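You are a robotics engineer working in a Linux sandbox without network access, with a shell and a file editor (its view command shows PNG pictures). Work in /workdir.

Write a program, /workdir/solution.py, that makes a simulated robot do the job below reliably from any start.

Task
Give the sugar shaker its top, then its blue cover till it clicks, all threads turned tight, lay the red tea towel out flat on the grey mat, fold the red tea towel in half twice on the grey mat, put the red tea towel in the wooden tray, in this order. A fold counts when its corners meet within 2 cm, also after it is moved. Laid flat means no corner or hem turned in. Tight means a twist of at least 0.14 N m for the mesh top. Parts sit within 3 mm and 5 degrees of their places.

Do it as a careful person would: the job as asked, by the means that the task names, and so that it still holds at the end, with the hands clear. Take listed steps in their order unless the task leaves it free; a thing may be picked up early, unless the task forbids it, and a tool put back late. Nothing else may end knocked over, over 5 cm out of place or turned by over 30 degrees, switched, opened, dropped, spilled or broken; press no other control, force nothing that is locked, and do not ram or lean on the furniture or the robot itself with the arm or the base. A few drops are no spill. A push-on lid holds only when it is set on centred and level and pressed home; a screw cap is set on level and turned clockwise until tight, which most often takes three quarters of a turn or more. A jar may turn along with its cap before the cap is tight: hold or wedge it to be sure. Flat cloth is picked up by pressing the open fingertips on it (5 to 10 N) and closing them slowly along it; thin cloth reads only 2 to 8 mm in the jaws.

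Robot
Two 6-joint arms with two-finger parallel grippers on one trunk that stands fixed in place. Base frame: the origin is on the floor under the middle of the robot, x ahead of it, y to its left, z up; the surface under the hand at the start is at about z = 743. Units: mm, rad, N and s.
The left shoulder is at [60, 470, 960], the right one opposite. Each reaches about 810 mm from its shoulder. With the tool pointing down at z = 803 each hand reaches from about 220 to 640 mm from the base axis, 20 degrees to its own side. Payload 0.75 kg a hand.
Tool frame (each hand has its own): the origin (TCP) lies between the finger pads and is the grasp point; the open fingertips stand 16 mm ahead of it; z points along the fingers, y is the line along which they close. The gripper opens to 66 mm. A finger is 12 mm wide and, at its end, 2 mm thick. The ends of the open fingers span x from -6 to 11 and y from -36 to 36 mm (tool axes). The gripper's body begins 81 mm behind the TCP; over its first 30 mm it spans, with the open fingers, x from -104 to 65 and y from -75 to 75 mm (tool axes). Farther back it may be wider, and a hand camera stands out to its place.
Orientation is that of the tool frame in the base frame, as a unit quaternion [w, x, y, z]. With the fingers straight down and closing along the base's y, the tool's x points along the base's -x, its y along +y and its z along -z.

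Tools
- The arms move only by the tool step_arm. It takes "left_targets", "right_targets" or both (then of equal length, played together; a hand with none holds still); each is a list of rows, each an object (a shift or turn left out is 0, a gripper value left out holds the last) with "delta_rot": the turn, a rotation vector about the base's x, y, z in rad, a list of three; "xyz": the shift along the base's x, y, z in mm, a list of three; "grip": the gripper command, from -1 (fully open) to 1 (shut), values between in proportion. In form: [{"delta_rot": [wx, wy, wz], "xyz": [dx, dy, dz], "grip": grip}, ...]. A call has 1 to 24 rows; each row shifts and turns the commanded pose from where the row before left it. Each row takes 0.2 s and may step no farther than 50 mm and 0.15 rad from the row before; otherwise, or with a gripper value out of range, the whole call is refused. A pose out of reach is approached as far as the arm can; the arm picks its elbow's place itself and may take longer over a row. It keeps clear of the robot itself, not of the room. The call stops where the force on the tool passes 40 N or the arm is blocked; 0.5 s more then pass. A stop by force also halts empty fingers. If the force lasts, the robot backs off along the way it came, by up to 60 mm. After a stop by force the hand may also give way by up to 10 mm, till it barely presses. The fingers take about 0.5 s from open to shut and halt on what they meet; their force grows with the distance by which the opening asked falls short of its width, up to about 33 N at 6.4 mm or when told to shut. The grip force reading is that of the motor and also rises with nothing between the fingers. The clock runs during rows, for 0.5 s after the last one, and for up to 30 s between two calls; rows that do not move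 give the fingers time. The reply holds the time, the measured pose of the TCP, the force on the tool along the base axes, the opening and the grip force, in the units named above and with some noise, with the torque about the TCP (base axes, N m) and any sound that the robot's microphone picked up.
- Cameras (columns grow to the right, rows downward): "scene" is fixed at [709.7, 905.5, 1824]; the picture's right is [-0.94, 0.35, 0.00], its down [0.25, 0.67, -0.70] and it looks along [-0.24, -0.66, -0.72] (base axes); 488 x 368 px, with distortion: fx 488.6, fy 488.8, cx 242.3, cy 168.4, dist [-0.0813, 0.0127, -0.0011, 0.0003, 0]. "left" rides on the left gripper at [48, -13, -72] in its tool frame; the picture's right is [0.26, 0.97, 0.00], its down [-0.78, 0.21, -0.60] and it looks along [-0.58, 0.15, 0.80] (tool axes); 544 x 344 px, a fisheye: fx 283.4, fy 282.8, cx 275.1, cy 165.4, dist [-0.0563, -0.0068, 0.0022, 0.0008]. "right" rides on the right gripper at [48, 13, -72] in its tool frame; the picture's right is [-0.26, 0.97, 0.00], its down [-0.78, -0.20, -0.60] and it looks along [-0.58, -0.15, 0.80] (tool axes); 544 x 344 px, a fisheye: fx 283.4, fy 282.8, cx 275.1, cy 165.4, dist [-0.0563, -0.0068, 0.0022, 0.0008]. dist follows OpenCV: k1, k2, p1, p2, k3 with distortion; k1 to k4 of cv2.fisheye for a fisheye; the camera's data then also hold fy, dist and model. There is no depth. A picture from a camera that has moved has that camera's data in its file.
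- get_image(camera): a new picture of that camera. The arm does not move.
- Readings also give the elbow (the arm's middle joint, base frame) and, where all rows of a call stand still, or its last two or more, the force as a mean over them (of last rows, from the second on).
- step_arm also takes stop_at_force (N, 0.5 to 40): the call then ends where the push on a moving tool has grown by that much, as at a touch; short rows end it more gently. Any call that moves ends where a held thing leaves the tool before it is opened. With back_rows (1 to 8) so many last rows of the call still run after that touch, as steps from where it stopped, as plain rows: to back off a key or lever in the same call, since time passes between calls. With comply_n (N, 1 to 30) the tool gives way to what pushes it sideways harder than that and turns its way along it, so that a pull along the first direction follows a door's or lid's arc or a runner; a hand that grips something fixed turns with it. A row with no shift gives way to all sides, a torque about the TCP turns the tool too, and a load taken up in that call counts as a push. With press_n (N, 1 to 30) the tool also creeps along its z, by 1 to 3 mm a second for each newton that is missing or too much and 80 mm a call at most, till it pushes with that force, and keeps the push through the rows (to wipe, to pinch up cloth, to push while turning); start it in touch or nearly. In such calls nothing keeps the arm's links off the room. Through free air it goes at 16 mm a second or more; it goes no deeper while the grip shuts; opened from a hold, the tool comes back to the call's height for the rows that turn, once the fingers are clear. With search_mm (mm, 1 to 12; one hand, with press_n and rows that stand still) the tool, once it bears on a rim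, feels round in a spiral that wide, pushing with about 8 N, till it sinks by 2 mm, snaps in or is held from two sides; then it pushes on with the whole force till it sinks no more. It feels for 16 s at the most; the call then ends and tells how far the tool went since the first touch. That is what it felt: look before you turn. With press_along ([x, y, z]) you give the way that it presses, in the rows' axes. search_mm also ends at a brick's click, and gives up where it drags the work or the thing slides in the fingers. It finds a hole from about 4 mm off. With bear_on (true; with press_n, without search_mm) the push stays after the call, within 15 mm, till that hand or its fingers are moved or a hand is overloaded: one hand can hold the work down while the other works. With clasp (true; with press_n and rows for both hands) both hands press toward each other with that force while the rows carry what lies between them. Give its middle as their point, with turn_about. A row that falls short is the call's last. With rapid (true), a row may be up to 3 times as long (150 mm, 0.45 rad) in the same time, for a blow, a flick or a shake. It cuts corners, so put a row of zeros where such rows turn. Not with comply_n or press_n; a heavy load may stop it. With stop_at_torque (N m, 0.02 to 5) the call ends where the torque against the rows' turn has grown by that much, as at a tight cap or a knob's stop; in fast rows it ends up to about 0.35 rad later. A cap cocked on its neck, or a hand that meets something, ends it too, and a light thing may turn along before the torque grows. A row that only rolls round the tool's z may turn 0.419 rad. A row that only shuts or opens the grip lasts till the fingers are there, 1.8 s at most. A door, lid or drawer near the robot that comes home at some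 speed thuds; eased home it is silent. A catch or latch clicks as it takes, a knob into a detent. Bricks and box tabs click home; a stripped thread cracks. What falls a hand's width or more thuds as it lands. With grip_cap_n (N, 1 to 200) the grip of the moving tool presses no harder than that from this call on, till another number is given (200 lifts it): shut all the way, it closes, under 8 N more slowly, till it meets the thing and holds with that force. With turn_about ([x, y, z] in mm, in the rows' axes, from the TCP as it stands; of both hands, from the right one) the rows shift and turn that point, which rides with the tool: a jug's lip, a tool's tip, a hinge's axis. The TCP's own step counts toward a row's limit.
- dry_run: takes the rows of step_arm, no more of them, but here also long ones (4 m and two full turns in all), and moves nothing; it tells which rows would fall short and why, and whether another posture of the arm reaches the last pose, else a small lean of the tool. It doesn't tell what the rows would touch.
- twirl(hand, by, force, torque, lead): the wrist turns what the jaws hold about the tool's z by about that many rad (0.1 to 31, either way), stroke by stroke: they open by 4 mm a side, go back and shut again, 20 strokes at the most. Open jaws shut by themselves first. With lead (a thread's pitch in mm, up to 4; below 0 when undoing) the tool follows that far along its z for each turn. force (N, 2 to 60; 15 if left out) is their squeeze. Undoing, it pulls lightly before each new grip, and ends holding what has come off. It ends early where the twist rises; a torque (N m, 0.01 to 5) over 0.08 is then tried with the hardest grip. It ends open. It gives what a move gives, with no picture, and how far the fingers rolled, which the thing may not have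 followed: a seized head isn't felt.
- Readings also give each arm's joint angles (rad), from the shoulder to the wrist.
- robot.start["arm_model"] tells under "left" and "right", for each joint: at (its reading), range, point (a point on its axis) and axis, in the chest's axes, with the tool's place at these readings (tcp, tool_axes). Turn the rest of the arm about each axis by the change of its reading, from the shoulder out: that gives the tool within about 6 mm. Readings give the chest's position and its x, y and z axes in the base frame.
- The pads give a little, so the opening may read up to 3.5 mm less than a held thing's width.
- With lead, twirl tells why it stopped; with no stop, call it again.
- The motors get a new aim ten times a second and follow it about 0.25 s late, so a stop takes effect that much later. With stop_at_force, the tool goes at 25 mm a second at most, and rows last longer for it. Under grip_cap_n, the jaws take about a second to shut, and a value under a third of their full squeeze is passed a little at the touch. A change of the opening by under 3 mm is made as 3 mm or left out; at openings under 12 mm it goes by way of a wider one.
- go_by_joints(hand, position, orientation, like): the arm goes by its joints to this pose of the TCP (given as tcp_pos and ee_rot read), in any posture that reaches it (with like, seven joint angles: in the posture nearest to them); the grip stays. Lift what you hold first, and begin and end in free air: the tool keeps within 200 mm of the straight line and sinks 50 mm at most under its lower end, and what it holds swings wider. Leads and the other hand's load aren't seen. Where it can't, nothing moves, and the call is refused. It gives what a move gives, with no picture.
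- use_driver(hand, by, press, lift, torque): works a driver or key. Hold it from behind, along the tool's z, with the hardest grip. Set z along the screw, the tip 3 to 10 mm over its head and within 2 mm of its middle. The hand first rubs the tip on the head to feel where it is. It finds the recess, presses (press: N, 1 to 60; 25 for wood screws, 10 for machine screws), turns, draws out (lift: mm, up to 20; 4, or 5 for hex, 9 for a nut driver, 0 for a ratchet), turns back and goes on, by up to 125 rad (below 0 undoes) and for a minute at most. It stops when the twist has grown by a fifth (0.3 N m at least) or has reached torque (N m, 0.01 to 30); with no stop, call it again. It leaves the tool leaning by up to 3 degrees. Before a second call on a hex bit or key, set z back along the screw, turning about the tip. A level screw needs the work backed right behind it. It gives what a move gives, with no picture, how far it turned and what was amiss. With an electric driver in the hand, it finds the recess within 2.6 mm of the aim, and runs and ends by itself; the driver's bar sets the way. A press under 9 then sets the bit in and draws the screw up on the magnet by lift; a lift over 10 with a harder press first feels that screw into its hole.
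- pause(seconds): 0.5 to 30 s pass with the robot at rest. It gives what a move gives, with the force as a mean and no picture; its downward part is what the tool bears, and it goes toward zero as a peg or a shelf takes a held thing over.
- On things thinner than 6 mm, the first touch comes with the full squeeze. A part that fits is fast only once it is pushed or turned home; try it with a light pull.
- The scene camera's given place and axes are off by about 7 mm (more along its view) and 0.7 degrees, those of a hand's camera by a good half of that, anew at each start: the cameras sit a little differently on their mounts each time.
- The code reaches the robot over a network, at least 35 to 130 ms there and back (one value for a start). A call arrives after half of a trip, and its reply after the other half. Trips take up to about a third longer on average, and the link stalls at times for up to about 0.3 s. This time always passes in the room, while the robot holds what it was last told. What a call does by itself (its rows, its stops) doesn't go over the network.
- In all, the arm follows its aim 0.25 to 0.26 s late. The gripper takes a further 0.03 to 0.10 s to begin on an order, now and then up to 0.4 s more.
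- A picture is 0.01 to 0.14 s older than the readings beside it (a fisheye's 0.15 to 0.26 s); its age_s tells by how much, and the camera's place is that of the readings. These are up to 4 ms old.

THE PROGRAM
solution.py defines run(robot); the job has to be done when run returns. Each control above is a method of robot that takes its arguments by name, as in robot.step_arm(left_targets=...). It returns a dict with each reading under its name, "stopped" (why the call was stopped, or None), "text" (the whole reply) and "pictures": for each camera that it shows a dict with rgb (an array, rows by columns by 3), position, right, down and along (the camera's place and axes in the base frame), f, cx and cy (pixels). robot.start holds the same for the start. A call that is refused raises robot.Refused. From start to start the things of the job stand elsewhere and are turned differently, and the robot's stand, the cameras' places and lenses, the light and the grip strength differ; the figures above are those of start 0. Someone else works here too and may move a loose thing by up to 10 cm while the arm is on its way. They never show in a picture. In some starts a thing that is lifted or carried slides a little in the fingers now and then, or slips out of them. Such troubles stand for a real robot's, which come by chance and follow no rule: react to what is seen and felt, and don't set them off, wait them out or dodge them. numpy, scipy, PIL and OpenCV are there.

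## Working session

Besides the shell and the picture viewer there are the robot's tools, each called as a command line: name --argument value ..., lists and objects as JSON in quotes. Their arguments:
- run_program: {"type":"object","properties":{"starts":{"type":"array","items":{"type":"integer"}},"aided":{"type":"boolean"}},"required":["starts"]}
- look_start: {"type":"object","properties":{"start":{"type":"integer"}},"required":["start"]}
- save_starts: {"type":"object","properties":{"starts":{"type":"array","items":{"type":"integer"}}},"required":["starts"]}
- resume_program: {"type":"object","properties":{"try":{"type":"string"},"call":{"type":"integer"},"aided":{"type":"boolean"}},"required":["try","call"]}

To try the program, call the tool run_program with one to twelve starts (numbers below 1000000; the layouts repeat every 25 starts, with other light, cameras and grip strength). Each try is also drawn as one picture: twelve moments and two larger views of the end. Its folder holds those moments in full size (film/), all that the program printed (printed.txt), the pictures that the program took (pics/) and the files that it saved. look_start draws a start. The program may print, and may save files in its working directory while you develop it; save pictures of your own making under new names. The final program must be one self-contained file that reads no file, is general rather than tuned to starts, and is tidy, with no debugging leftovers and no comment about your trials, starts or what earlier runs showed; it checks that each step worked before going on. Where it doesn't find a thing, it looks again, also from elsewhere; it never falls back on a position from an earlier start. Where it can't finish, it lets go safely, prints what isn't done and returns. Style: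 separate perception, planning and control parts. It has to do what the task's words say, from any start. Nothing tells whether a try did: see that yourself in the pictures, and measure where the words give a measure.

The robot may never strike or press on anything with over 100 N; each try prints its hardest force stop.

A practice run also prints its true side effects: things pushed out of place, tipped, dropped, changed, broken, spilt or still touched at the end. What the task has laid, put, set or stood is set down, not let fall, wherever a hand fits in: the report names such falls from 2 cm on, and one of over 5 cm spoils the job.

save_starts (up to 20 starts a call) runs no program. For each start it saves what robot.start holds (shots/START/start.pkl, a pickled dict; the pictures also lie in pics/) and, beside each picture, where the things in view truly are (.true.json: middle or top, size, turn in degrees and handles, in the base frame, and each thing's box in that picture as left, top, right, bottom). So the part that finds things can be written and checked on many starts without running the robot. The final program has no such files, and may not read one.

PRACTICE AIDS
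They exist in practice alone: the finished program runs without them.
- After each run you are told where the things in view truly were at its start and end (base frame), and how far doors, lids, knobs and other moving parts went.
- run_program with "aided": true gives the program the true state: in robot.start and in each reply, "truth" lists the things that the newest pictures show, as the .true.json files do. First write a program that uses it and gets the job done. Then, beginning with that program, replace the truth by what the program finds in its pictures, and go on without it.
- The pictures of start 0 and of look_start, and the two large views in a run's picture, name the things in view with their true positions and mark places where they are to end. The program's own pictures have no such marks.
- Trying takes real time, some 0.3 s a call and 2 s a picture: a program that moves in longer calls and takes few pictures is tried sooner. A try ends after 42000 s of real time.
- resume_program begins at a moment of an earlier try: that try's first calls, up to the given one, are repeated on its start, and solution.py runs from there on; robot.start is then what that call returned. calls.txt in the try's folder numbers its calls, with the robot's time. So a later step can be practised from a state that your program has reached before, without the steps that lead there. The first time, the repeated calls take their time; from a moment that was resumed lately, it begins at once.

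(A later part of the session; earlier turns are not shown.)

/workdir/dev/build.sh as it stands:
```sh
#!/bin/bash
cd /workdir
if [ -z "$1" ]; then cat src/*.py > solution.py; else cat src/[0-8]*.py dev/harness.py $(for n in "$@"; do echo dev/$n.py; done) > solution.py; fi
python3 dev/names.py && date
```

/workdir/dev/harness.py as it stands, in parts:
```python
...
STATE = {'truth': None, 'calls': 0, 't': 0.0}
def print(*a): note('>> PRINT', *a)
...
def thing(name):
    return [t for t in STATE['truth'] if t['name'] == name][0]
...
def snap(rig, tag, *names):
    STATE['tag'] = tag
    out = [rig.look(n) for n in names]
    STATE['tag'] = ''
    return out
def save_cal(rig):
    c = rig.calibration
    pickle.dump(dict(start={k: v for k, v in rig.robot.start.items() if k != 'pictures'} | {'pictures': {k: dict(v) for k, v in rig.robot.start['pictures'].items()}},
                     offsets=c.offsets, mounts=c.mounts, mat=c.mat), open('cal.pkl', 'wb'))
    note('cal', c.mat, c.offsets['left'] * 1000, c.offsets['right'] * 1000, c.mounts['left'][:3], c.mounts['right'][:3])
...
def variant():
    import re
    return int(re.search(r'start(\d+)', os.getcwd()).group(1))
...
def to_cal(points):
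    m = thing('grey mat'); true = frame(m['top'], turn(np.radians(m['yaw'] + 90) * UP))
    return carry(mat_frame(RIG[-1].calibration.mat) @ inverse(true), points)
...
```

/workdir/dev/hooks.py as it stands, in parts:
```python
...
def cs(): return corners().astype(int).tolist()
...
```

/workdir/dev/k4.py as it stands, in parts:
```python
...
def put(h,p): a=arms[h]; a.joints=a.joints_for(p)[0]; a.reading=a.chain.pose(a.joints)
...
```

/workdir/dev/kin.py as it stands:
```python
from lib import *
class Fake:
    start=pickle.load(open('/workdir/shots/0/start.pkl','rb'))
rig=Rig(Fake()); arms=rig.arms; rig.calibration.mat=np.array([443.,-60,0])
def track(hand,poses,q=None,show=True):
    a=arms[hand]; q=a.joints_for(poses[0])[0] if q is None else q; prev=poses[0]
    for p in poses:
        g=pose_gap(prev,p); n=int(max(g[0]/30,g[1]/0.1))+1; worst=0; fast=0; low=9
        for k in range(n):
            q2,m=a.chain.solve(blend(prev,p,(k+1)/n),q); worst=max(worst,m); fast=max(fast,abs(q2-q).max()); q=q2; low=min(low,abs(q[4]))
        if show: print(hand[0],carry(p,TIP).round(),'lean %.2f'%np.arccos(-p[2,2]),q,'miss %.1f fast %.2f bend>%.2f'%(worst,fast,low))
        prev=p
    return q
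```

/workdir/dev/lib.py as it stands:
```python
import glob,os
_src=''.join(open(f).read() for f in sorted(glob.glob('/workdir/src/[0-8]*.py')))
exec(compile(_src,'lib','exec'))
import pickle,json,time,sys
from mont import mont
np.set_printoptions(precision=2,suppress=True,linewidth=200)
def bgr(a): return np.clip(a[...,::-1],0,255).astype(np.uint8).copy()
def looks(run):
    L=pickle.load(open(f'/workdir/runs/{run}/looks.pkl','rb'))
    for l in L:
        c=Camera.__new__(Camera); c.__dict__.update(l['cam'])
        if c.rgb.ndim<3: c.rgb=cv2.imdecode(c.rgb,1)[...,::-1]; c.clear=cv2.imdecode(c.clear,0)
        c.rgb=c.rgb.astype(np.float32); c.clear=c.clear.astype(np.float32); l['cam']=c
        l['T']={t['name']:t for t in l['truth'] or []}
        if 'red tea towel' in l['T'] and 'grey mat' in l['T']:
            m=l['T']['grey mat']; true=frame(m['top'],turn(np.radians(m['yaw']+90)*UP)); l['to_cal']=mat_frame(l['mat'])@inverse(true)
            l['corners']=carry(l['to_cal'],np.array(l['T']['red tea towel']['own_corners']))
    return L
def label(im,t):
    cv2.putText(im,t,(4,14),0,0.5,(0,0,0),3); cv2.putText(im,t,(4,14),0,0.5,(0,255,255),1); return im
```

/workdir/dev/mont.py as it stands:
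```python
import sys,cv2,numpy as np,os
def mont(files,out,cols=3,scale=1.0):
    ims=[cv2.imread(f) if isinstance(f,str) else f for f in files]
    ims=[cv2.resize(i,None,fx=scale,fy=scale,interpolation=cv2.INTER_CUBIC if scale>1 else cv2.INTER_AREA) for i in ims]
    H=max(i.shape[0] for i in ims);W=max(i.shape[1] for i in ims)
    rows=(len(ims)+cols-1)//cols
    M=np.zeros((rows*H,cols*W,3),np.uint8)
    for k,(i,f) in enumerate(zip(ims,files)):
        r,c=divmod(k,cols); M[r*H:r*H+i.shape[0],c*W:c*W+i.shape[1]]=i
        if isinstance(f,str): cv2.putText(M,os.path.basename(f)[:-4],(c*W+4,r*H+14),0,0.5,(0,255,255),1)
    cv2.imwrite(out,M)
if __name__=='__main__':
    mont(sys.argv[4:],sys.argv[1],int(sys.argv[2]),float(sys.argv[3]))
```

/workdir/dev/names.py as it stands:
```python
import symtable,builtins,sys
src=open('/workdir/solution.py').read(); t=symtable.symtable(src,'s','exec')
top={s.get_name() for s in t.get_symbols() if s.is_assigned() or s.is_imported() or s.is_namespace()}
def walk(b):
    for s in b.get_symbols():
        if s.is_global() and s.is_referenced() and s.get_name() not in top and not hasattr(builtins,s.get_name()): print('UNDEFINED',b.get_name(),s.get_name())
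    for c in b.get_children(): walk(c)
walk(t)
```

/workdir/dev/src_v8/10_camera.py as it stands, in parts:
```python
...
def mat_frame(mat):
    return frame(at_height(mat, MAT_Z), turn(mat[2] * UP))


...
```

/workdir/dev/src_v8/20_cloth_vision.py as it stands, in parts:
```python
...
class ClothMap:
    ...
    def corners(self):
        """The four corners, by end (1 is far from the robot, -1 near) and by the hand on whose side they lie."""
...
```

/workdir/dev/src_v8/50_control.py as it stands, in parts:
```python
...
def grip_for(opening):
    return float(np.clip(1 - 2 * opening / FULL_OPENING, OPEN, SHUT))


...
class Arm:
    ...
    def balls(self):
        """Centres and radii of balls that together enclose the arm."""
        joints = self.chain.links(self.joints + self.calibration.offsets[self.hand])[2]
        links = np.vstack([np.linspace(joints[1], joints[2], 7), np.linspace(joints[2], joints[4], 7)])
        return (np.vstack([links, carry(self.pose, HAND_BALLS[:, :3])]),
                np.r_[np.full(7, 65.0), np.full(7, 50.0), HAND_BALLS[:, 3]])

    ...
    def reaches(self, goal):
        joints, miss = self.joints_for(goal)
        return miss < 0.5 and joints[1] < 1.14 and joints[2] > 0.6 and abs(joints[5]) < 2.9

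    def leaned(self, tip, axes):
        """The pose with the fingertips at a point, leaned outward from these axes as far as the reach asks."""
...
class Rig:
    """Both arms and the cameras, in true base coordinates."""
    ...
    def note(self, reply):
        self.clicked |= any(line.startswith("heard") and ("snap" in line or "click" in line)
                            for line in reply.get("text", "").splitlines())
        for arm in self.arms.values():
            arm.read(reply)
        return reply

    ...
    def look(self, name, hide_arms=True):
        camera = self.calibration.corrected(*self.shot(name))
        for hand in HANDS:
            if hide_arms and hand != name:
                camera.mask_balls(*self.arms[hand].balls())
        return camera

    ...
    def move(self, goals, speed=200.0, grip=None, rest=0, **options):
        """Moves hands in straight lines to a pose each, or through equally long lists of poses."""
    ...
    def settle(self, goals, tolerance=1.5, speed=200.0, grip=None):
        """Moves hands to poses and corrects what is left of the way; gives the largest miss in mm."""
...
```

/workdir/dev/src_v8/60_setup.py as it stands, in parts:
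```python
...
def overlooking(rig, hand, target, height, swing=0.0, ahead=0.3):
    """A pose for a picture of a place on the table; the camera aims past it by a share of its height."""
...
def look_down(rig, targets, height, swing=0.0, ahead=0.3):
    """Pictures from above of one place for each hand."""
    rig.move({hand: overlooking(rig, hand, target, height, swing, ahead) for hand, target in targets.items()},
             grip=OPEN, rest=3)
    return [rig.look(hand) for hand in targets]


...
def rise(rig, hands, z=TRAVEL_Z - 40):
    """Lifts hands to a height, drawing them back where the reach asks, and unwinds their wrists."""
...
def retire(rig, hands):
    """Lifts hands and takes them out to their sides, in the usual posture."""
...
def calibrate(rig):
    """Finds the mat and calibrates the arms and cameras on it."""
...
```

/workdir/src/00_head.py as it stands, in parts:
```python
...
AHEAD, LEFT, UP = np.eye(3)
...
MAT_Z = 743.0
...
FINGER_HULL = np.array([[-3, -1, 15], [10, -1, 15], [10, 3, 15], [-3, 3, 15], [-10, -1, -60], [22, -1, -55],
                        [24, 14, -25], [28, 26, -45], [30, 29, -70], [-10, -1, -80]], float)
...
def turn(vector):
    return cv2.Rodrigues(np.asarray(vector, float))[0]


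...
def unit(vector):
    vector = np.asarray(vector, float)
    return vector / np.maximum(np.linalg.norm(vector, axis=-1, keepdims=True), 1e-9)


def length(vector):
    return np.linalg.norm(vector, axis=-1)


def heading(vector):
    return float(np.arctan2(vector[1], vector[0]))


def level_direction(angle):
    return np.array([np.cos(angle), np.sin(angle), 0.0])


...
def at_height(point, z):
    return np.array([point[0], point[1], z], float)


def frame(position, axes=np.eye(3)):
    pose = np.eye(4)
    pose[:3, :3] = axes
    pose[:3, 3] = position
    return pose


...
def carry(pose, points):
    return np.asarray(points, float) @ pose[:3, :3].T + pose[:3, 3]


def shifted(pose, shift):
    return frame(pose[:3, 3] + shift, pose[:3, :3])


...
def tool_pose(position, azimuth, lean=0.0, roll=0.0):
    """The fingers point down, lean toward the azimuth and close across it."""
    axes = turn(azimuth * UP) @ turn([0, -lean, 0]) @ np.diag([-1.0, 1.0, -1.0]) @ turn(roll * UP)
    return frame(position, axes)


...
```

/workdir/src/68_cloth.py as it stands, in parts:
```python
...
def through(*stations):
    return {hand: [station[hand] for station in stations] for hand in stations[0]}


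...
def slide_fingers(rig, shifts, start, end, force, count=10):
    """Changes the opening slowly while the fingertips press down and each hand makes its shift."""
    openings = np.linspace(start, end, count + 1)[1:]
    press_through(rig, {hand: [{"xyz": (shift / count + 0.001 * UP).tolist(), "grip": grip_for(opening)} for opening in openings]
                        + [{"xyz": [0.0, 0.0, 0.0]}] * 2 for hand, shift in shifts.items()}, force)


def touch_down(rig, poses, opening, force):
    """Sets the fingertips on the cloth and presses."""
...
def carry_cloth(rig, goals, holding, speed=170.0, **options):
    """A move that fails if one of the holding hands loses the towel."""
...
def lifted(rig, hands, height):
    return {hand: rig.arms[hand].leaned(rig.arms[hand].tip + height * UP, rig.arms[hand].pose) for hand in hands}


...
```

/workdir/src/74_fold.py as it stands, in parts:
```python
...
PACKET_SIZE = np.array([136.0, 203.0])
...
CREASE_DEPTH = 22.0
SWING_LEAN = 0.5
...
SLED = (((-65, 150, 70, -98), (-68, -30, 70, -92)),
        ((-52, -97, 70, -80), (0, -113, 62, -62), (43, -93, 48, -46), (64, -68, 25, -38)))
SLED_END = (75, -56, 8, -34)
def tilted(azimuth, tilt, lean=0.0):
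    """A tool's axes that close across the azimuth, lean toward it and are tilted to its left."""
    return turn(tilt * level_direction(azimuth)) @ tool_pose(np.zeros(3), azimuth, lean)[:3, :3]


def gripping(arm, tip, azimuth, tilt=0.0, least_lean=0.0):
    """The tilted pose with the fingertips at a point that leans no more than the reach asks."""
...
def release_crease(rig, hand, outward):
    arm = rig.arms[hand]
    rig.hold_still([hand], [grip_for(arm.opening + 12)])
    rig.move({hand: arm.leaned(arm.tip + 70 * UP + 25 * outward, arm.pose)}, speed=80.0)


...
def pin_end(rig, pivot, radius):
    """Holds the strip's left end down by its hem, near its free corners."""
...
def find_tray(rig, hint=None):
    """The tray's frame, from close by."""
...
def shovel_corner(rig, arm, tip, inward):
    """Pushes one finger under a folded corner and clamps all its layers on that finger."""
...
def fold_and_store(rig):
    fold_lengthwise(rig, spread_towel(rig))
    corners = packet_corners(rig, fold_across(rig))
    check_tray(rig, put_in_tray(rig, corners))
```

```bash
cd /workdir/dev && python3 - <<'E'
from lib import *
ims=[]
for s in (140,148,141,142,144,147,143,145,146,149,150,139):
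    L=looks(f'063_start{s}')
    k=[i for i,l in enumerate(L) if l['tag']=='shovel'][0]
    l=L[k]; im=bgr(l['cam'].rgb)[:230,90:490].copy()
    ims.append(label(im,f"{s} {l['opening']['right']}"))
mont(ims,'/workdir/view/a.png',4,1.0)
E
cat k14.py | cut -c1-200; cat k4.py | cut -c1-200
```

```text
from k4 import *
lib.slide_fingers=lambda *a,**k:None
Rig.roll=lambda *a,**k:None
Rig.settle=lambda s,g,**k:s.move(g)
lib.survey=lambda rig,place,*st:(rise(rig,['right'],860.),[rig.move({h:overlooking(rig,h,carry(place,[*p,0]),230.) for h,p in s.items()}) for s in st],types.SimpleNamespace(corners=lambda:0))[2]
lib.look_down=lambda rig,t,h,*a:rig.move({k:overlooking(rig,k,v,h) for k,v in t.items()})
lib.ClothMap=lambda *a:types.SimpleNamespace(corner=lambda p,i:Corner(p[:2],i,0))
_mv=Rig.move
def clear_move(self,goals,**k):
    n=len(next(iter(goals.values()))) if isinstance(next(iter(goals.values())),list) else 1
    worst=(999,); lean=0
    for i in range(n):
        g={h:(v[i] if isinstance(v,list) else v) for h,v in goals.items()}; p0={h:arms[h].pose for h in g}
        for s in np.linspace(0.2,1,5):
            _mv(self,{h:blend(p0[h],g[h],s) for h in g})
            (a,ra),(b,rb)=arms['left'].balls(),arms['right'].balls(); d=length(a[:,None]-b)-ra[:,None]-rb
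            worst=min(worst,(round(d.min()),np.unravel_index(d.argmin(),d.shape),arms['right'].tip.round().tolist()))
        if sys._getframe(2).f_code.co_name in SHOW: print('    ',sys._getframe(2).f_code.co_name,[(h[0],arms[h].tip.round().tolist(),round(float(np.arccos(-arms[h].pose[2,2])),2)) for h in g])
    if worst[0]<10: print('  close',sys._getframe(1).f_code.co_name,worst)
    return {'stopped':None}
SHOW=('fold_lengthwise','lay_by_hem')
Rig.move=clear_move
for mat,tr in (([443,-60,0],[-44,-420]),([443,40,0],[-20,-370]),([493,-110,0],[-20,-420])):
  for yaw in (0.17,):
    print(mat,yaw); rig.calibration.mat=np.array(mat,float); pl=towel_place(rig)
    for h in HANDS: put(h,overlooking(rig,h,carry(pl,[-125,SIDE[h]*165,0]),230.)); arms[h].opening=3
    cs={(e,h):Corner(carry(pl,[e*140,SIDE[h]*205,0])[:2],unit([-e,-SIDE[h]]),0) for e in (1,-1) for h in HANDS}
    if mat[0]>450:
        pinch_corners(rig,-1,{h:cs[-1,h] for h in HANDS}); lay_by_hem(rig,-1)
    fold_lengthwise(rig,cs); pk=fold_across(rig); print('  lean',np.arccos(-arms['right'].pose[2,2]),pk[:3,3])
    lib.survey(rig,pk,{'right':(0,-60)})
    lib.find_tray=lambda rig:frame([mat[0]+tr[0],mat[1]+tr[1],745],turn(yaw*UP))
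    put_in_tray(rig,{(e,h):Corner(carry(pk,[e*68,SIDE[h]*101,0])[:2],None,0) for e in (1,-1) for h in HANDS})
from kin import *
import types
# offline dry run: perfect tracking, reports misses
def fake_move(self,goals,speed=200.,grip=None,rest=0,**o):
    for h,g in goals.items():
        a=self.arms[h]; P=[a.pose]+(g if isinstance(g,list) else [g]); q=a.joints; worst=0; low=9; fast=0
        for p0,p1 in zip(P,P[1:]):
            gp=pose_gap(p0,p1); n=int(max(gp[0]/30,gp[1]/0.1))+1
            for k in range(n):
                q2,m=a.chain.solve(blend(p0,p1,(k+1)/n),q); fast=max(fast,abs(q2-q).max()); q=q2; worst=max(worst,m); low=min(low,abs(q[4]))
        a.joints=q; a.reading=a.chain.pose(q)
        if worst>1 or fast>0.5 or VERB: print('  ',sys._getframe(2).f_code.co_name,sys._getframe(1).f_code.co_name,h[0],a.tip.round(),'lean %.2f'%np.arccos(-a.pose[2,2]),q,'miss %.0f fast %.2f bend %.
    return {'stopped':None}
VERB=len(sys.argv)>1
Rig.move=fake_move; Rig.hold_still=lambda *a,**k:None; Rig.send=lambda *a,**k:None
import lib
lib.holds_cloth=lambda a:True
lib.tauten=lambda rig:372.
def put(h,p): a=arms[h]; a.joints=a.joints_for(p)[0]; a.reading=a.chain.pose(a.joints)
if __name__=='__main__':
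 for mat in ([443,-60,0],[443,40,0],[493,-110,0]):
  rig.calibration.mat=np.array(mat,float)
  for keeper in HANDS:
    print(mat,keeper)
    for h in HANDS: put(h,side_by_side(390,0,1100,440,0.3)[h]); arms[h].body_side=-1
    lay_diagonal(rig,450.)
    h=other(keeper); k=arms[keeper].tip; apex=k+[232-28,SIDE[h]*(339-25),0]
    inward=level_direction(-SIDE[h]*np.radians(169))
    rig.move(lifted(rig,[h],80)); rig.move({h:overlooking(rig,h,apex,200.)})
    p=pinch_pose(arms[h],apex,heading(inward)+np.pi/2); print('  pinch lean',np.arccos(-p[2,2])); rig.move({h:p}); arms[h].body_side=np.sign(p[:3,0]@inward)
    lay_by_hem(rig,1); print('  end leans',[np.arccos(-a.pose[2,2]) for a in arms.values()])
_g=lib.gripping
def gr(arm,tip,az,*a):
    try: return _g(arm,tip,az,*a)
    except Failure: print('  UNREACH',arm.hand,np.round(tip),round(az,2),a); return tip_pose(tip,tool_pose(np.zeros(3),az))
lib.gripping=gr
```

View /workdir/view/a.png

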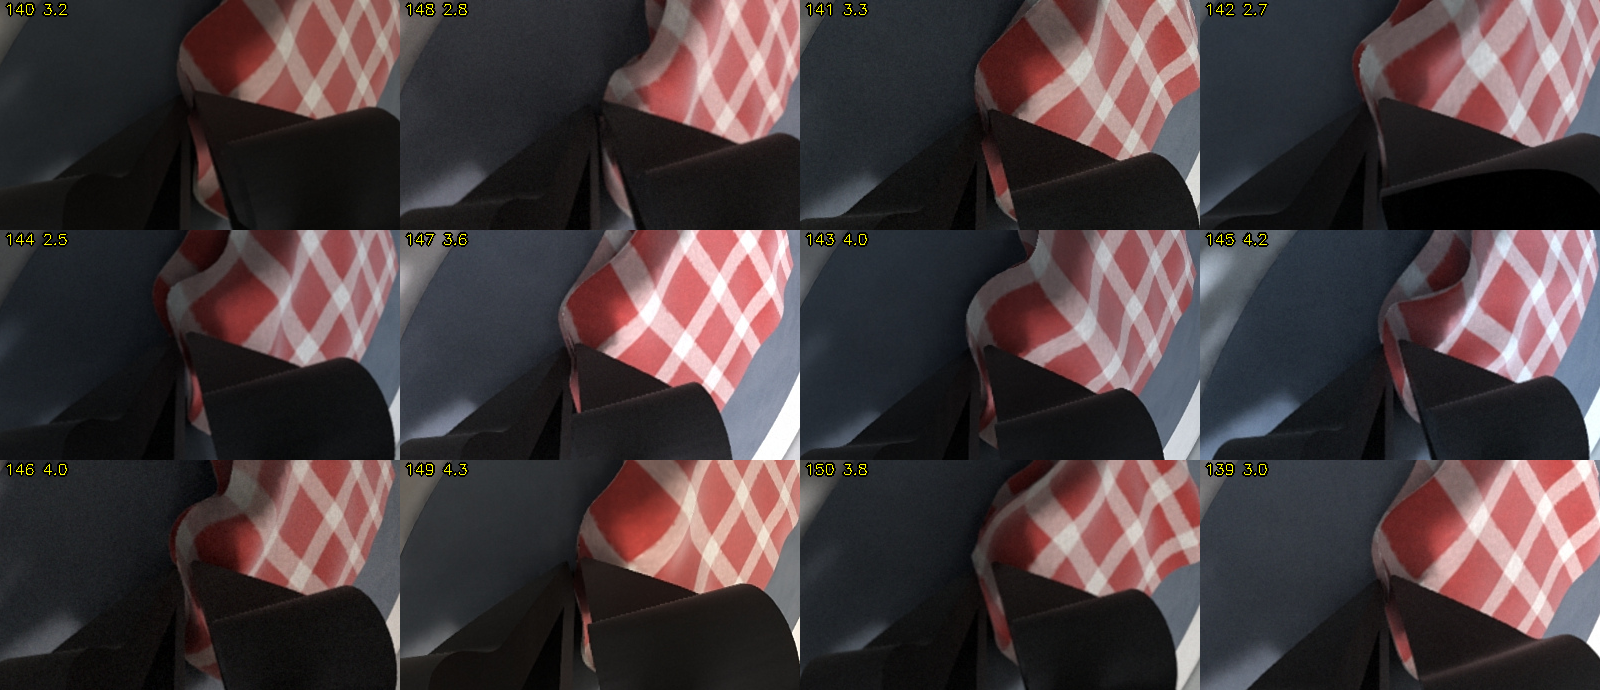

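```bash
cd /workdir/dev && cat > k17.py <<'E'
from k4 import *
def hull(op):
    body=np.array([[x,y,z] for x in np.linspace(-104,65,8) for y in np.linspace(-75,75,7) for z in (-81,-111) if x>-30 or abs(y)<40])
    f=np.vstack([FINGER_HULL*[1,s,1] for s in (1,-1)]); f=np.vstack([f*[1,1,1]]+[(f+f[0])/2])
    return np.vstack([body,f])
H=hull(0)
for mat in ([443,-60,0],[443,40,0],[493,-110,0]):
  pl=mat_frame(np.array(mat,float)); piv=frame([mat[0]-137,min(mat[1]-25,-110),743]); radius=190
  for paz,plean in ((-0.4,0.7),(-0.7,0.7),(-0.7,0.8)):
    P=gripping(arms['left'],carry(piv,[118,191,6]),-np.pi/2+paz,0.0,plean); put('left',P); out=[]
    for angle,height,beyond,lean in ((77,48,10,0.5),(85,42,10,0.5),(85,42,10,0.7),(90,10,10,0.5),(90,10,10,0.7)):
        az=np.radians(angle); tip=piv[:3,3]+np.sqrt((radius+beyond)**2-height**2)*level_direction(az)-22*level_direction(az+np.pi/2)+height*UP
        Q=gripping(arms['right'],tip,az,-0.4,lean); put('right',Q)
        (a,ra),(b,rb)=arms['left'].balls(),arms['right'].balls(); d=length(a[:,None]-b)-ra[:,None]-rb
        out.append(f"{angle}/{lean}: {d.min():.0f} {length(carry(P,H)[:,None]-carry(Q,H)).min():.0f} z{carry(Q,H)[:,2].min()-743:.0f}")
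    print(mat,paz,plean,'lean %.2f'%np.arccos(-P[2,2]),'z%.0f'%(carry(P,H)[:,2].min()-743),' | '.join(out))
print(Q[:3,2])
E
python3 k17.py
```

```text
[443, -60, 0] -0.4 0.7 lean 0.70 z1 77/0.5: -7 39 z44 | 85/0.5: 6 34 z38 | 85/0.7: 8 49 z37 | 90/0.5: 9 45 z6 | 90/0.7: 10 58 z5
[443, -60, 0] -0.7 0.7 lean 0.70 z1 77/0.5: -5 40 z44 | 85/0.5: 10 42 z38 | 85/0.7: 16 52 z37 | 90/0.5: 17 49 z6 | 90/0.7: 17 64 z5
[443, -60, 0] -0.7 0.8 lean 0.80 z1 77/0.5: 7 51 z44 | 85/0.5: 21 56 z38 | 85/0.7: 22 66 z37 | 90/0.5: 19 62 z6 | 90/0.7: 19 76 z5
[443, 40, 0] -0.4 0.7 lean 0.70 z1 77/0.5: -7 39 z44 | 85/0.5: 6 34 z38 | 85/0.7: 8 49 z37 | 90/0.5: 9 45 z6 | 90/0.7: 10 58 z5
[443, 40, 0] -0.7 0.7 lean 0.70 z1 77/0.5: -5 40 z44 | 85/0.5: 10 42 z38 | 85/0.7: 16 52 z37 | 90/0.5: 17 49 z6 | 90/0.7: 17 64 z5
[443, 40, 0] -0.7 0.8 lean 0.80 z1 77/0.5: 7 51 z44 | 85/0.5: 21 56 z38 | 85/0.7: 22 66 z37 | 90/0.5: 19 62 z6 | 90/0.7: 19 76 z5
[493, -110, 0] -0.4 0.7 lean 0.70 z1 77/0.5: -7 39 z44 | 85/0.5: 6 34 z38 | 85/0.7: 8 49 z37 | 90/0.5: 9 45 z6 | 90/0.7: 10 58 z5Traceback (most recent call last):
  File "/workdir/dev/k17.py", line 10, in <module>
    P=gripping(arms['left'],carry(piv,[118,191,6]),-np.pi/2+paz,0.0,plean); put('left',P); out=[]
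  File "lib", line 1992, in gripping
lib.Failure: the towel lies out of reach
```

```bash
cd /workdir && cat > dev/x10.py <<'E'
LIMIT = 400
ORDER = []
def layers(rig, tag, cam='scene'):
    snap(rig, tag, cam); c = corners()
    if not ORDER: ORDER.extend(np.argsort(-c[:, 1]))
    c = c[ORDER]; b = c[:2].mean(0); arm = rig.arms['right']
    R = np.eye(3) if tag[0] == 's' else turn((heading(b - arm.tip) - np.radians(56)) * UP)
    note('>> LAYERS', tag, 'bottom', b.round().astype(int).tolist(), 'top', ((c[2:] - b) @ R).round().astype(int).tolist(), 'w', arm.opening, 'diag', int(length(b - arm.tip)), 'z', thing('red tea towel')['top_z'])
SWINGS = [(((-90, 60, -3), (-88, 135, -3), (-60, 140, -3), (-25, 130, -3)), ((10, 115, -3), (45, 105, -3)), ((65, 85, 4), (77, 55, 8)), ((89, 32, 8),)),
          (((-90, 60, -3), (-88, 135, -3), (-60, 140, -3), (-25, 130, -3)), ((10, 105, -3), (45, 70, 2)), ((65, 55, 6), (77, 45, 8)), ((89, 32, 8),))]
def fold_across(rig):
    arm = rig.arms["right"]; ORDER.clear()
    start, goal = (at_height(rig.arms[hand].tip, MAT_Z) for hand in ("right", "left"))
    pivot = frame((start + goal) / 2, turn((heading(goal - start) - np.pi / 2) * UP))
    pivot = shifted(pivot, -CREASE_DEPTH * pivot[:3, 0])
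    radius = length(goal - start) / 2
    release_crease(rig, "left", -pivot[:3, 0])
    pin_end(rig, pivot, radius); layers(rig, 's pinned')
    def station(angle, height, beyond):
        azimuth = heading(pivot[:3, 0]) + np.radians(angle)
        side = np.clip(-(angle + 40) / 45, -1, 1)
        tip = (pivot[:3, 3] + np.sqrt((radius + beyond) ** 2 - height ** 2) * level_direction(azimuth)
               + side * CREASE_DEPTH * level_direction(azimuth + np.pi / 2) + height * UP)
        return {arm.hand: gripping(arm, tip, azimuth, -0.4 * np.clip(angle / 60, 0, 1), SWING_LEAN)}
    for leg in SWINGS[variant() % 2]:
        carry_cloth(rig, through(*[station(*point) for point in leg]), [arm.hand], speed=110.0, rest=2); layers(rig, f's{leg[-1]}')
    pin = rig.arms["left"].pose
    rig.move({"left": [shifted(pin, 5 * UP), shifted(pin, 15 * UP + 15 * LEFT), shifted(pin, 50 * UP + 70 * LEFT)]}, speed=100.0, rest=2); layers(rig, 's unpinned')
    rig.settle(station(90, 10, 12), tolerance=2.0, speed=50.0); layers(rig, 's down')
    release_crease(rig, arm.hand, -pivot[:3, 0]); layers(rig, 's released')
    rise(rig, ['right']); rig.move({'right': overlooking(rig, 'right', carry(pivot, [68, 40, 0]), 230.0)})
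    tip = carry(pivot, [140, radius + 13, 0])
    STATE['tag'] = 'stack'; look_down(rig, {'left': tip - [20, 20, 0]}, 150.0, 0.0, 0.1)
    for az, d, h in ((-1.57, 150, 75), (-2.1, 150, 75)):
        eye = tip - d * level_direction(az) + h * UP; pose = tool_pose(np.zeros(3), az, 0.7)
        pose = shifted(pose, eye - carry(pose, rig.calibration.seats['left'][:3, 3]))
        if rig.arms['left'].reaches(pose): rig.move({'left': pose}, rest=3); rig.look('left')
    STATE['tag'] = ''
    retire(rig, ["left"])
    return pivot @ frame([*PACKET_SIZE / 2, 0.0])
def put_in_tray(rig, corners):
    arm, tray = rig.arms["right"], find_tray(rig)
    tip = corners[-1, "right"].tip
    shovel_corner(rig, arm, tip, level_direction(heading(corners[1, "left"].tip - tip))); layers(rig, 't gripped')
    def station(x, y, height, course):
        return {arm.hand: arm.leaned(carry(tray, [x, y, height]), tilted(heading(tray[:3, 0]) + np.radians(course + 90), 0.5))}
    carry_cloth(rig, {arm.hand: shifted(arm.pose, 40 * UP - 20 * LEFT)}, [arm.hand], speed=110.0, rest=2); layers(rig, 't lifted')
    for leg in (SLED[0][:1], SLED[0][1:], SLED[1][:2], SLED[1][2:]):
        carry_cloth(rig, through(*[station(*point) for point in leg]), [arm.hand], speed=110.0, rest=2); layers(rig, f't{leg[-1]}')
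    rig.settle(station(*SLED_END), tolerance=3.0, speed=50.0); layers(rig, 't down')
    outward = tray[:3, :3] @ level_direction(np.radians(SLED_END[3]))
    if variant() // 2 % 2:
        def arc(h): back = 205 - np.sqrt(205 ** 2 - h * h) + 0.1 * h; return station(75 - 0.83 * back, -56 + 0.56 * back, h, -34)
        carry_cloth(rig, through(*map(arc, (50, 90, 125))), [arm.hand], speed=110.0, rest=2); layers(rig, 't up')
        carry_cloth(rig, through(*map(arc, (90, 50))), [arm.hand], speed=110.0)
        rig.settle(station(*SLED_END), tolerance=3.0, speed=50.0); layers(rig, 't down again')
    rig.move({arm.hand: shifted(arm.pose, 8 * UP + 4 * outward)}, speed=15.0, grip=grip_for(36.0), rest=1)
    rig.move({arm.hand: [arm.leaned(arm.tip + shift, arm.pose) for shift in (8 * UP + 12 * outward, 80 * UP + 25 * outward)]}, speed=80.0, rest=2)
    layers(rig, 't released')
    return tray
def experiment(robot):
    rig = Rig(robot); calibrate(rig); save_cal(rig)
    fold_and_store(rig)
    arm = rig.arms['right']; c = corners()[ORDER]; stack = at_height(c[:2].mean(0), 753); out = unit(at_height(stack - to_cal(np.array(thing('red tea towel')['centre'], float)), 0))
    note('>> before stroke', cs())
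    touch_down(rig, {'right': arm.leaned(stack - 90 * out, tool_pose(np.zeros(3), heading(out) - np.pi))}, 60.0, 1.5)
    slide_fingers(rig, {'right': 15 * out}, 60.0, 60.0, 1.5, 5); rig.move(lifted(rig, ['right'], 80.0), rest=2); snap(rig, 'stroke', 'right')
    note('>> after  stroke', cs())
E
dev/build.sh hooks hooks2 x10
```

```text
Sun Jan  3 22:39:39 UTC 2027
```

run_program --starts '[151,152,153,154,155,156,157,158,159,160,161,162]' --aided true

```text
start 151: the program ran to its end; ended at 400 s after 251 calls; force stops 0; side effects: none; picture: runs/064_start151/film.png
truly, at the start (base frame, mm): shaker can middle [684.0, -273.0, 781.0], turned -67.0 degrees; mesh top middle [651.0, -395.0, 750.0], turned -125.0 degrees; blue cover middle [712.0, 243.0, 746.0], turned -71.0 degrees; red tea towel middle [428.0, 441.0, 762.0], its own corners [[390.0, 416.0, 742.0], [424.0, 328.0, 741.0], [496.0, 342.0, 770.0], [512.0, 543.0, 741.0]], 26% lying open; grey mat top [443.0, 40.0, 743.0], turned -90.0 degrees; linen tray top [411.0, -356.0, 745.0], turned -89.0 degrees; wooden tray middle [411.0, -356.0, 752.0], turned -89.0 degrees; tea towel middle [68.0, 1048.0, 913.0], its own corners [[-46.0, 881.0, 911.0], [-41.0, 883.0, 913.0], [-43.0, 890.0, 914.0], [-42.0, 894.0, 916.0]], 26% lying open
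truly, at the end (base frame, mm): shaker can middle [684.0, -273.0, 781.0], turned -67.0 degrees; mesh top middle [651.0, -395.0, 750.0], turned -125.0 degrees; blue cover middle [712.0, 243.0, 746.0], turned -71.0 degrees; red tea towel middle [376.0, -8.0, 746.0], its own corners [[446.0, 90.0, 750.0], [439.0, 77.0, 762.0], [447.0, 83.0, 744.0], [449.0, 85.0, 746.0]], 27% lying open; grey mat top [443.0, 40.0, 743.0], turned -90.0 degrees; linen tray top [411.0, -356.0, 745.0], turned -89.0 degrees; wooden tray middle [411.0, -356.0, 752.0], turned -89.0 degrees
EXC KeyboardInterrupt('time')

start 152: the program ran to its end; ended at 357 s after 232 calls; force stops 0; side effects: none; picture: runs/064_start152/film.png
truly, at the start (base frame, mm): shaker can middle [715.0, -313.0, 781.0], turned -80.0 degrees; mesh top middle [632.0, -450.0, 750.0], turned -73.0 degrees; blue cover middle [704.0, 202.0, 746.0], turned -128.0 degrees; red tea towel middle [428.0, 341.0, 762.0], its own corners [[390.0, 315.0, 742.0], [424.0, 227.0, 741.0], [496.0, 242.0, 770.0], [512.0, 443.0, 741.0]], 26% lying open; grey mat top [443.0, -60.0, 743.0], turned -90.0 degrees; linen tray top [414.0, -475.0, 745.0], turned -89.0 degrees; tea towel middle [68.0, 948.0, 913.0], its own corners [[-46.0, 781.0, 911.0], [-41.0, 783.0, 913.0], [-42.0, 790.0, 914.0], [-42.0, 794.0, 916.0]], 26% lying open
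truly, at the end (base frame, mm): shaker can middle [715.0, -313.0, 781.0], turned -80.0 degrees; mesh top middle [632.0, -450.0, 750.0], turned -73.0 degrees; blue cover middle [704.0, 202.0, 746.0], turned -128.0 degrees; red tea towel middle [430.0, -469.0, 749.0], its own corners [[350.0, -384.0, 752.0], [347.0, -382.0, 750.0], [349.0, -383.0, 748.0], [349.0, -383.0, 746.0]], 26% lying open; grey mat top [443.0, -60.0, 743.0], turned -90.0 degrees; linen tray top [414.0, -475.0, 745.0], turned -89.0 degrees; wooden tray middle [414.0, -475.0, 752.0], turned -89.0 degrees; tea towel middle [68.0, 948.0, 913.0], its own corners [[-46.0, 781.0, 911.0], [-41.0, 783.0, 913.0], [-42.0, 790.0, 914.0], [-42.0, 794.0, 916.0]], 26% lying open

start 153: the program ran to its end; ended at 398 s after 258 calls; force stops 0; side effects: none; picture: runs/064_start153/film.png
truly, at the start (base frame, mm): shaker can middle [628.0, -388.0, 781.0], turned -90.0 degrees; mesh top middle [660.0, -479.0, 750.0], turned -121.0 degrees; blue cover middle [702.0, 242.0, 746.0], turned -70.0 degrees; red tea towel middle [428.0, 341.0, 762.0], its own corners [[390.0, 316.0, 742.0], [424.0, 228.0, 741.0], [496.0, 242.0, 770.0], [512.0, 443.0, 741.0]], 26% lying open; grey mat top [443.0, -60.0, 743.0], turned -90.0 degrees; linen tray top [422.0, -446.0, 745.0], turned -89.0 degrees; wooden tray middle [422.0, -446.0, 752.0], turned -89.0 degrees; tea towel middle [68.0, 948.0, 913.0], its own corners [[-46.0, 781.0, 911.0], [-41.0, 783.0, 913.0], [-42.0, 790.0, 914.0], [-42.0, 794.0, 916.0]], 26% lying open
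truly, at the end (base frame, mm): shaker can middle [628.0, -388.0, 781.0], turned -90.0 degrees; mesh top middle [660.0, -479.0, 750.0], turned -121.0 degrees; blue cover middle [702.0, 242.0, 746.0], turned -70.0 degrees; red tea towel middle [435.0, -443.0, 749.0], its own corners [[350.0, -372.0, 753.0], [350.0, -371.0, 756.0], [346.0, -356.0, 746.0], [346.0, -358.0, 754.0]], 27% lying open; grey mat top [443.0, -60.0, 743.0], turned -90.0 degrees; linen tray top [422.0, -446.0, 745.0], turned -89.0 degrees; wooden tray middle [422.0, -446.0, 752.0], turned -89.0 degrees

start 154: the program ran to its end; ended at 378 s after 261 calls; force stops 0; side effects: none; picture: runs/064_start154/film.png
truly, at the start (base frame, mm): shaker can middle [657.0, -383.0, 781.0], turned -100.0 degrees; mesh top middle [618.0, -460.0, 750.0], turned -96.0 degrees; blue cover middle [580.0, 264.0, 746.0], turned -94.0 degrees; red tea towel middle [428.0, 341.0, 762.0], its own corners [[390.0, 316.0, 742.0], [424.0, 228.0, 741.0], [496.0, 242.0, 770.0], [512.0, 443.0, 741.0]], 26% lying open; grey mat top [443.0, -60.0, 743.0], turned -90.0 degrees; linen tray top [415.0, -472.0, 745.0], turned -92.0 degrees; wooden tray middle [415.0, -472.0, 752.0], turned -92.0 degrees
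truly, at the end (base frame, mm): shaker can middle [657.0, -383.0, 781.0], turned -100.0 degrees; mesh top middle [618.0, -460.0, 750.0], turned -96.0 degrees; blue cover middle [580.0, 264.0, 746.0], turned -94.0 degrees; red tea towel middle [435.0, -467.0, 753.0], its own corners [[370.0, -375.0, 753.0], [388.0, -383.0, 750.0], [376.0, -371.0, 748.0], [376.0, -370.0, 746.0]], 24% lying open; grey mat top [443.0, -60.0, 743.0], turned -90.0 degrees; linen tray top [415.0, -472.0, 745.0], turned -92.0 degrees; wooden tray middle [415.0, -472.0, 752.0], turned -92.0 degrees; box leaflet middle [608.0, -371.0, 523.0], turned 0.0 degrees

start 155: the program ran to its end; ended at 353 s after 241 calls; force stops 0; side effects: none; picture: runs/064_start155/film.png
truly, at the start (base frame, mm): shaker can middle [658.0, -365.0, 781.0], turned -97.0 degrees; mesh top middle [626.0, -484.0, 750.0], turned -113.0 degrees; blue cover middle [661.0, 194.0, 746.0], turned -85.0 degrees; red tea towel middle [428.0, 341.0, 762.0], its own corners [[390.0, 315.0, 742.0], [424.0, 227.0, 741.0], [496.0, 242.0, 770.0], [512.0, 443.0, 741.0]], 26% lying open; grey mat top [443.0, -60.0, 743.0], turned -90.0 degrees; linen tray top [414.0, -457.0, 745.0], turned -94.0 degrees; tea towel middle [68.0, 948.0, 913.0], its own corners [[-46.0, 781.0, 911.0], [-41.0, 783.0, 913.0], [-42.0, 790.0, 914.0], [-42.0, 794.0, 916.0]], 26% lying open
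truly, at the end (base frame, mm): shaker can middle [658.0, -365.0, 781.0], turned -97.0 degrees; mesh top middle [626.0, -484.0, 750.0], turned -113.0 degrees; blue cover middle [661.0, 194.0, 746.0], turned -85.0 degrees; red tea towel middle [431.0, -450.0, 749.0], its own corners [[355.0, -368.0, 753.0], [342.0, -370.0, 754.0], [359.0, -355.0, 747.0], [357.0, -357.0, 746.0]], 27% lying open; grey mat top [443.0, -60.0, 743.0], turned -90.0 degrees; linen tray top [414.0, -457.0, 745.0], turned -94.0 degrees; wooden tray middle [414.0, -457.0, 752.0], turned -94.0 degrees

start 156: the program ran to its end; ended at 109 s after 70 calls; force stops 0; side effects: red towel is still touched; picture: runs/064_start156/film.png
truly, at the start (base frame, mm): shaker can middle [650.0, -357.0, 781.0], turned -68.0 degrees; mesh top middle [637.0, -458.0, 750.0], turned -71.0 degrees; blue cover middle [563.0, 267.0, 746.0], turned -122.0 degrees; red tea towel middle [428.0, 341.0, 762.0], its own corners [[390.0, 315.0, 742.0], [424.0, 227.0, 741.0], [496.0, 242.0, 770.0], [512.0, 443.0, 741.0]], 26% lying open; grey mat top [443.0, -60.0, 743.0], turned -90.0 degrees; linen tray top [409.0, -456.0, 745.0], turned -93.0 degrees; wooden tray middle [409.0, -456.0, 752.0], turned -93.0 degrees; tea towel middle [68.0, 948.0, 913.0], its own corners [[-46.0, 781.0, 911.0], [-41.0, 783.0, 913.0], [-42.0, 790.0, 914.0], [-42.0, 794.0, 916.0]], 26% lying open
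truly, at the end (base frame, mm): shaker can middle [650.0, -357.0, 781.0], turned -68.0 degrees; mesh top middle [637.0, -458.0, 750.0], turned -71.0 degrees; blue cover middle [563.0, 267.0, 746.0], turned -122.0 degrees; red tea towel middle [385.0, 2.0, 1057.0], its own corners [[361.0, 31.0, 1300.0], [325.0, 9.0, 1094.0], [395.0, 58.0, 825.0], [350.0, 17.0, 886.0]], 10% lying open; grey mat top [443.0, -60.0, 743.0], turned -90.0 degrees; linen tray top [409.0, -456.0, 745.0], turned -93.0 degrees
EXC Failure('the towel slipped out of the fingers')

start 157: the program ran to its end; ended at 369 s after 237 calls; force stops 0; side effects: none; picture: runs/064_start157/film.png
truly, at the start (base frame, mm): shaker can middle [717.0, -346.0, 781.0], turned -123.0 degrees; mesh top middle [654.0, -431.0, 750.0], turned -84.0 degrees; blue cover middle [570.0, 300.0, 746.0], turned -76.0 degrees; red tea towel middle [428.0, 341.0, 762.0], its own corners [[390.0, 316.0, 742.0], [424.0, 228.0, 741.0], [496.0, 242.0, 770.0], [512.0, 443.0, 741.0]], 26% lying open; grey mat top [443.0, -60.0, 743.0], turned -90.0 degrees; linen tray top [402.0, -469.0, 745.0], turned -86.0 degrees; wooden tray middle [402.0, -469.0, 752.0], turned -86.0 degrees
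truly, at the end (base frame, mm): shaker can middle [717.0, -346.0, 781.0], turned -123.0 degrees; mesh top middle [654.0, -431.0, 750.0], turned -84.0 degrees; blue cover middle [570.0, 300.0, 746.0], turned -76.0 degrees; red tea towel middle [393.0, -462.0, 748.0], its own corners [[291.0, -411.0, 750.0], [296.0, -409.0, 751.0], [290.0, -396.0, 746.0], [289.0, -396.0, 748.0]], 27% lying open; grey mat top [443.0, -60.0, 743.0], turned -90.0 degrees; linen tray top [405.0, -470.0, 745.0], turned -85.0 degrees; wooden tray middle [405.0, -470.0, 752.0], turned -85.0 degrees

start 158: the program ran to its end; ended at 367 s after 236 calls; force stops 0; side effects: none; picture: runs/064_start158/film.png
truly, at the start (base frame, mm): shaker can middle [701.0, -293.0, 781.0], turned -64.0 degrees; mesh top middle [610.0, -383.0, 750.0], turned -90.0 degrees; blue cover middle [600.0, 270.0, 746.0], turned -71.0 degrees; red tea towel middle [428.0, 341.0, 762.0], its own corners [[390.0, 315.0, 742.0], [424.0, 227.0, 741.0], [496.0, 242.0, 770.0], [512.0, 443.0, 741.0]], 26% lying open; grey mat top [443.0, -60.0, 743.0], turned -90.0 degrees; linen tray top [403.0, -449.0, 745.0], turned -90.0 degrees; wooden tray middle [403.0, -449.0, 752.0], turned -90.0 degrees
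truly, at the end (base frame, mm): shaker can middle [701.0, -293.0, 781.0], turned -64.0 degrees; mesh top middle [610.0, -383.0, 750.0], turned -90.0 degrees; blue cover middle [600.0, 270.0, 746.0], turned -71.0 degrees; red tea towel middle [406.0, -450.0, 749.0], its own corners [[308.0, -383.0, 749.0], [310.0, -382.0, 750.0], [313.0, -375.0, 746.0], [313.0, -374.0, 748.0]], 26% lying open; grey mat top [443.0, -60.0, 743.0], turned -90.0 degrees; linen tray top [405.0, -451.0, 745.0], turned -90.0 degrees; wooden tray middle [405.0, -451.0, 752.0], turned -90.0 degrees; tea towel middle [68.0, 948.0, 913.0], its own corners [[-46.0, 781.0, 911.0], [-41.0, 783.0, 913.0], [-42.0, 790.0, 914.0], [-42.0, 794.0, 916.0]], 26% lying open

start 159: the program ran to its end; ended at 373 s after 245 calls; force stops 0; side effects: none; picture: runs/064_start159/film.png
truly, at the start (base frame, mm): shaker can middle [617.0, -393.0, 781.0], turned -74.0 degrees; mesh top middle [700.0, -420.0, 750.0], turned -77.0 degrees; blue cover middle [665.0, 281.0, 746.0], turned -110.0 degrees; red tea towel middle [428.0, 341.0, 762.0], its own corners [[390.0, 315.0, 742.0], [424.0, 227.0, 741.0], [496.0, 242.0, 770.0], [512.0, 443.0, 741.0]], 26% lying open; grey mat top [443.0, -60.0, 743.0], turned -90.0 degrees; linen tray top [403.0, -433.0, 745.0], turned -90.0 degrees
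truly, at the end (base frame, mm): shaker can middle [617.0, -393.0, 781.0], turned -74.0 degrees; mesh top middle [700.0, -420.0, 750.0], turned -77.0 degrees; blue cover middle [665.0, 281.0, 746.0], turned -110.0 degrees; red tea towel middle [416.0, -435.0, 749.0], its own corners [[323.0, -364.0, 750.0], [326.0, -364.0, 752.0], [327.0, -356.0, 746.0], [327.0, -355.0, 748.0]], 27% lying open; grey mat top [443.0, -60.0, 743.0], turned -90.0 degrees; linen tray top [403.0, -433.0, 745.0], turned -90.0 degrees; wooden tray middle [403.0, -433.0, 752.0], turned -90.0 degrees

start 160: the program ran to its end; ended at 356 s after 234 calls; force stops 0; side effects: none; picture: runs/064_start160/film.png
truly, at the start (base frame, mm): shaker can middle [689.0, -367.0, 781.0], turned -113.0 degrees; mesh top middle [706.0, -465.0, 750.0], turned -90.0 degrees; blue cover middle [607.0, 295.0, 746.0], turned -61.0 degrees; red tea towel middle [428.0, 341.0, 762.0], its own corners [[390.0, 315.0, 742.0], [424.0, 227.0, 741.0], [496.0, 242.0, 770.0], [512.0, 443.0, 741.0]], 26% lying open; grey mat top [443.0, -60.0, 743.0], turned -90.0 degrees; linen tray top [408.0, -473.0, 745.0], turned -100.0 degrees; wooden tray middle [408.0, -473.0, 752.0], turned -100.0 degrees
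truly, at the end (base frame, mm): shaker can middle [689.0, -367.0, 781.0], turned -113.0 degrees; mesh top middle [706.0, -465.0, 750.0], turned -90.0 degrees; blue cover middle [607.0, 295.0, 746.0], turned -61.0 degrees; red tea towel middle [417.0, -458.0, 749.0], its own corners [[346.0, -370.0, 754.0], [341.0, -369.0, 751.0], [353.0, -358.0, 748.0], [351.0, -358.0, 746.0]], 27% lying open; grey mat top [443.0, -60.0, 743.0], turned -90.0 degrees; linen tray top [409.0, -473.0, 745.0], turned -100.0 degrees; wooden tray middle [409.0, -473.0, 752.0], turned -100.0 degrees

start 161: the program ran to its end; ended at 146 s after 92 calls; force stops 0; side effects: red towel is still touched; picture: runs/064_start161/film.png
truly, at the start (base frame, mm): shaker can middle [625.0, -351.0, 781.0], turned -95.0 degrees; mesh top middle [605.0, -514.0, 750.0], turned -123.0 degrees; blue cover middle [568.0, 251.0, 746.0], turned -97.0 degrees; red tea towel middle [428.0, 341.0, 762.0], its own corners [[390.0, 315.0, 742.0], [424.0, 227.0, 741.0], [496.0, 242.0, 770.0], [512.0, 443.0, 741.0]], 26% lying open; grey mat top [443.0, -60.0, 743.0], turned -90.0 degrees; linen tray top [408.0, -452.0, 745.0], turned -91.0 degrees; wooden tray middle [408.0, -452.0, 752.0], turned -91.0 degrees
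truly, at the end (base frame, mm): shaker can middle [625.0, -351.0, 781.0], turned -95.0 degrees; mesh top middle [605.0, -514.0, 750.0], turned -123.0 degrees; blue cover middle [568.0, 251.0, 746.0], turned -97.0 degrees; red tea towel middle [368.0, 1.0, 1065.0], its own corners [[371.0, -65.0, 838.0], [387.0, -40.0, 929.0], [399.0, 22.0, 1313.0], [418.0, -45.0, 1074.0]], 9% lying open; grey mat top [443.0, -60.0, 743.0], turned -90.0 degrees; linen tray top [408.0, -452.0, 745.0], turned -91.0 degrees; wooden tray middle [408.0, -452.0, 752.0], turned -91.0 degrees
EXC Failure('the towel slipped out of the fingers')

start 162: the program ran to its end; ended at 357 s after 244 calls; force stops 0; side effects: none; picture: runs/064_start162/film.png
truly, at the start (base frame, mm): shaker can middle [699.0, -238.0, 781.0], turned -120.0 degrees; mesh top middle [630.0, -412.0, 750.0], turned -67.0 degrees; blue cover middle [736.0, 317.0, 746.0], turned -56.0 degrees; red tea towel middle [428.0, 441.0, 762.0], its own corners [[390.0, 415.0, 742.0], [424.0, 327.0, 741.0], [496.0, 342.0, 770.0], [512.0, 543.0, 741.0]], 26% lying open; grey mat top [443.0, 40.0, 743.0], turned -90.0 degrees; linen tray top [407.0, -376.0, 745.0], turned -85.0 degrees; wooden tray middle [407.0, -376.0, 752.0], turned -85.0 degrees; tea towel middle [68.0, 1048.0, 913.0], its own corners [[-46.0, 881.0, 911.0], [-41.0, 883.0, 913.0], [-42.0, 890.0, 914.0], [-42.0, 894.0, 916.0]], 26% lying open
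truly, at the end (base frame, mm): shaker can middle [699.0, -238.0, 781.0], turned -120.0 degrees; mesh top middle [630.0, -412.0, 750.0], turned -67.0 degrees; blue cover middle [736.0, 317.0, 746.0], turned -56.0 degrees; red tea towel middle [434.0, -381.0, 751.0], its own corners [[333.0, -317.0, 749.0], [336.0, -315.0, 751.0], [346.0, -311.0, 746.0], [343.0, -311.0, 748.0]], 25% lying open; grey mat top [443.0, 40.0, 743.0], turned -90.0 degrees; linen tray top [407.0, -376.0, 745.0], turned -85.0 degrees; wooden tray middle [407.0, -376.0, 752.0], turned -85.0 degrees
```

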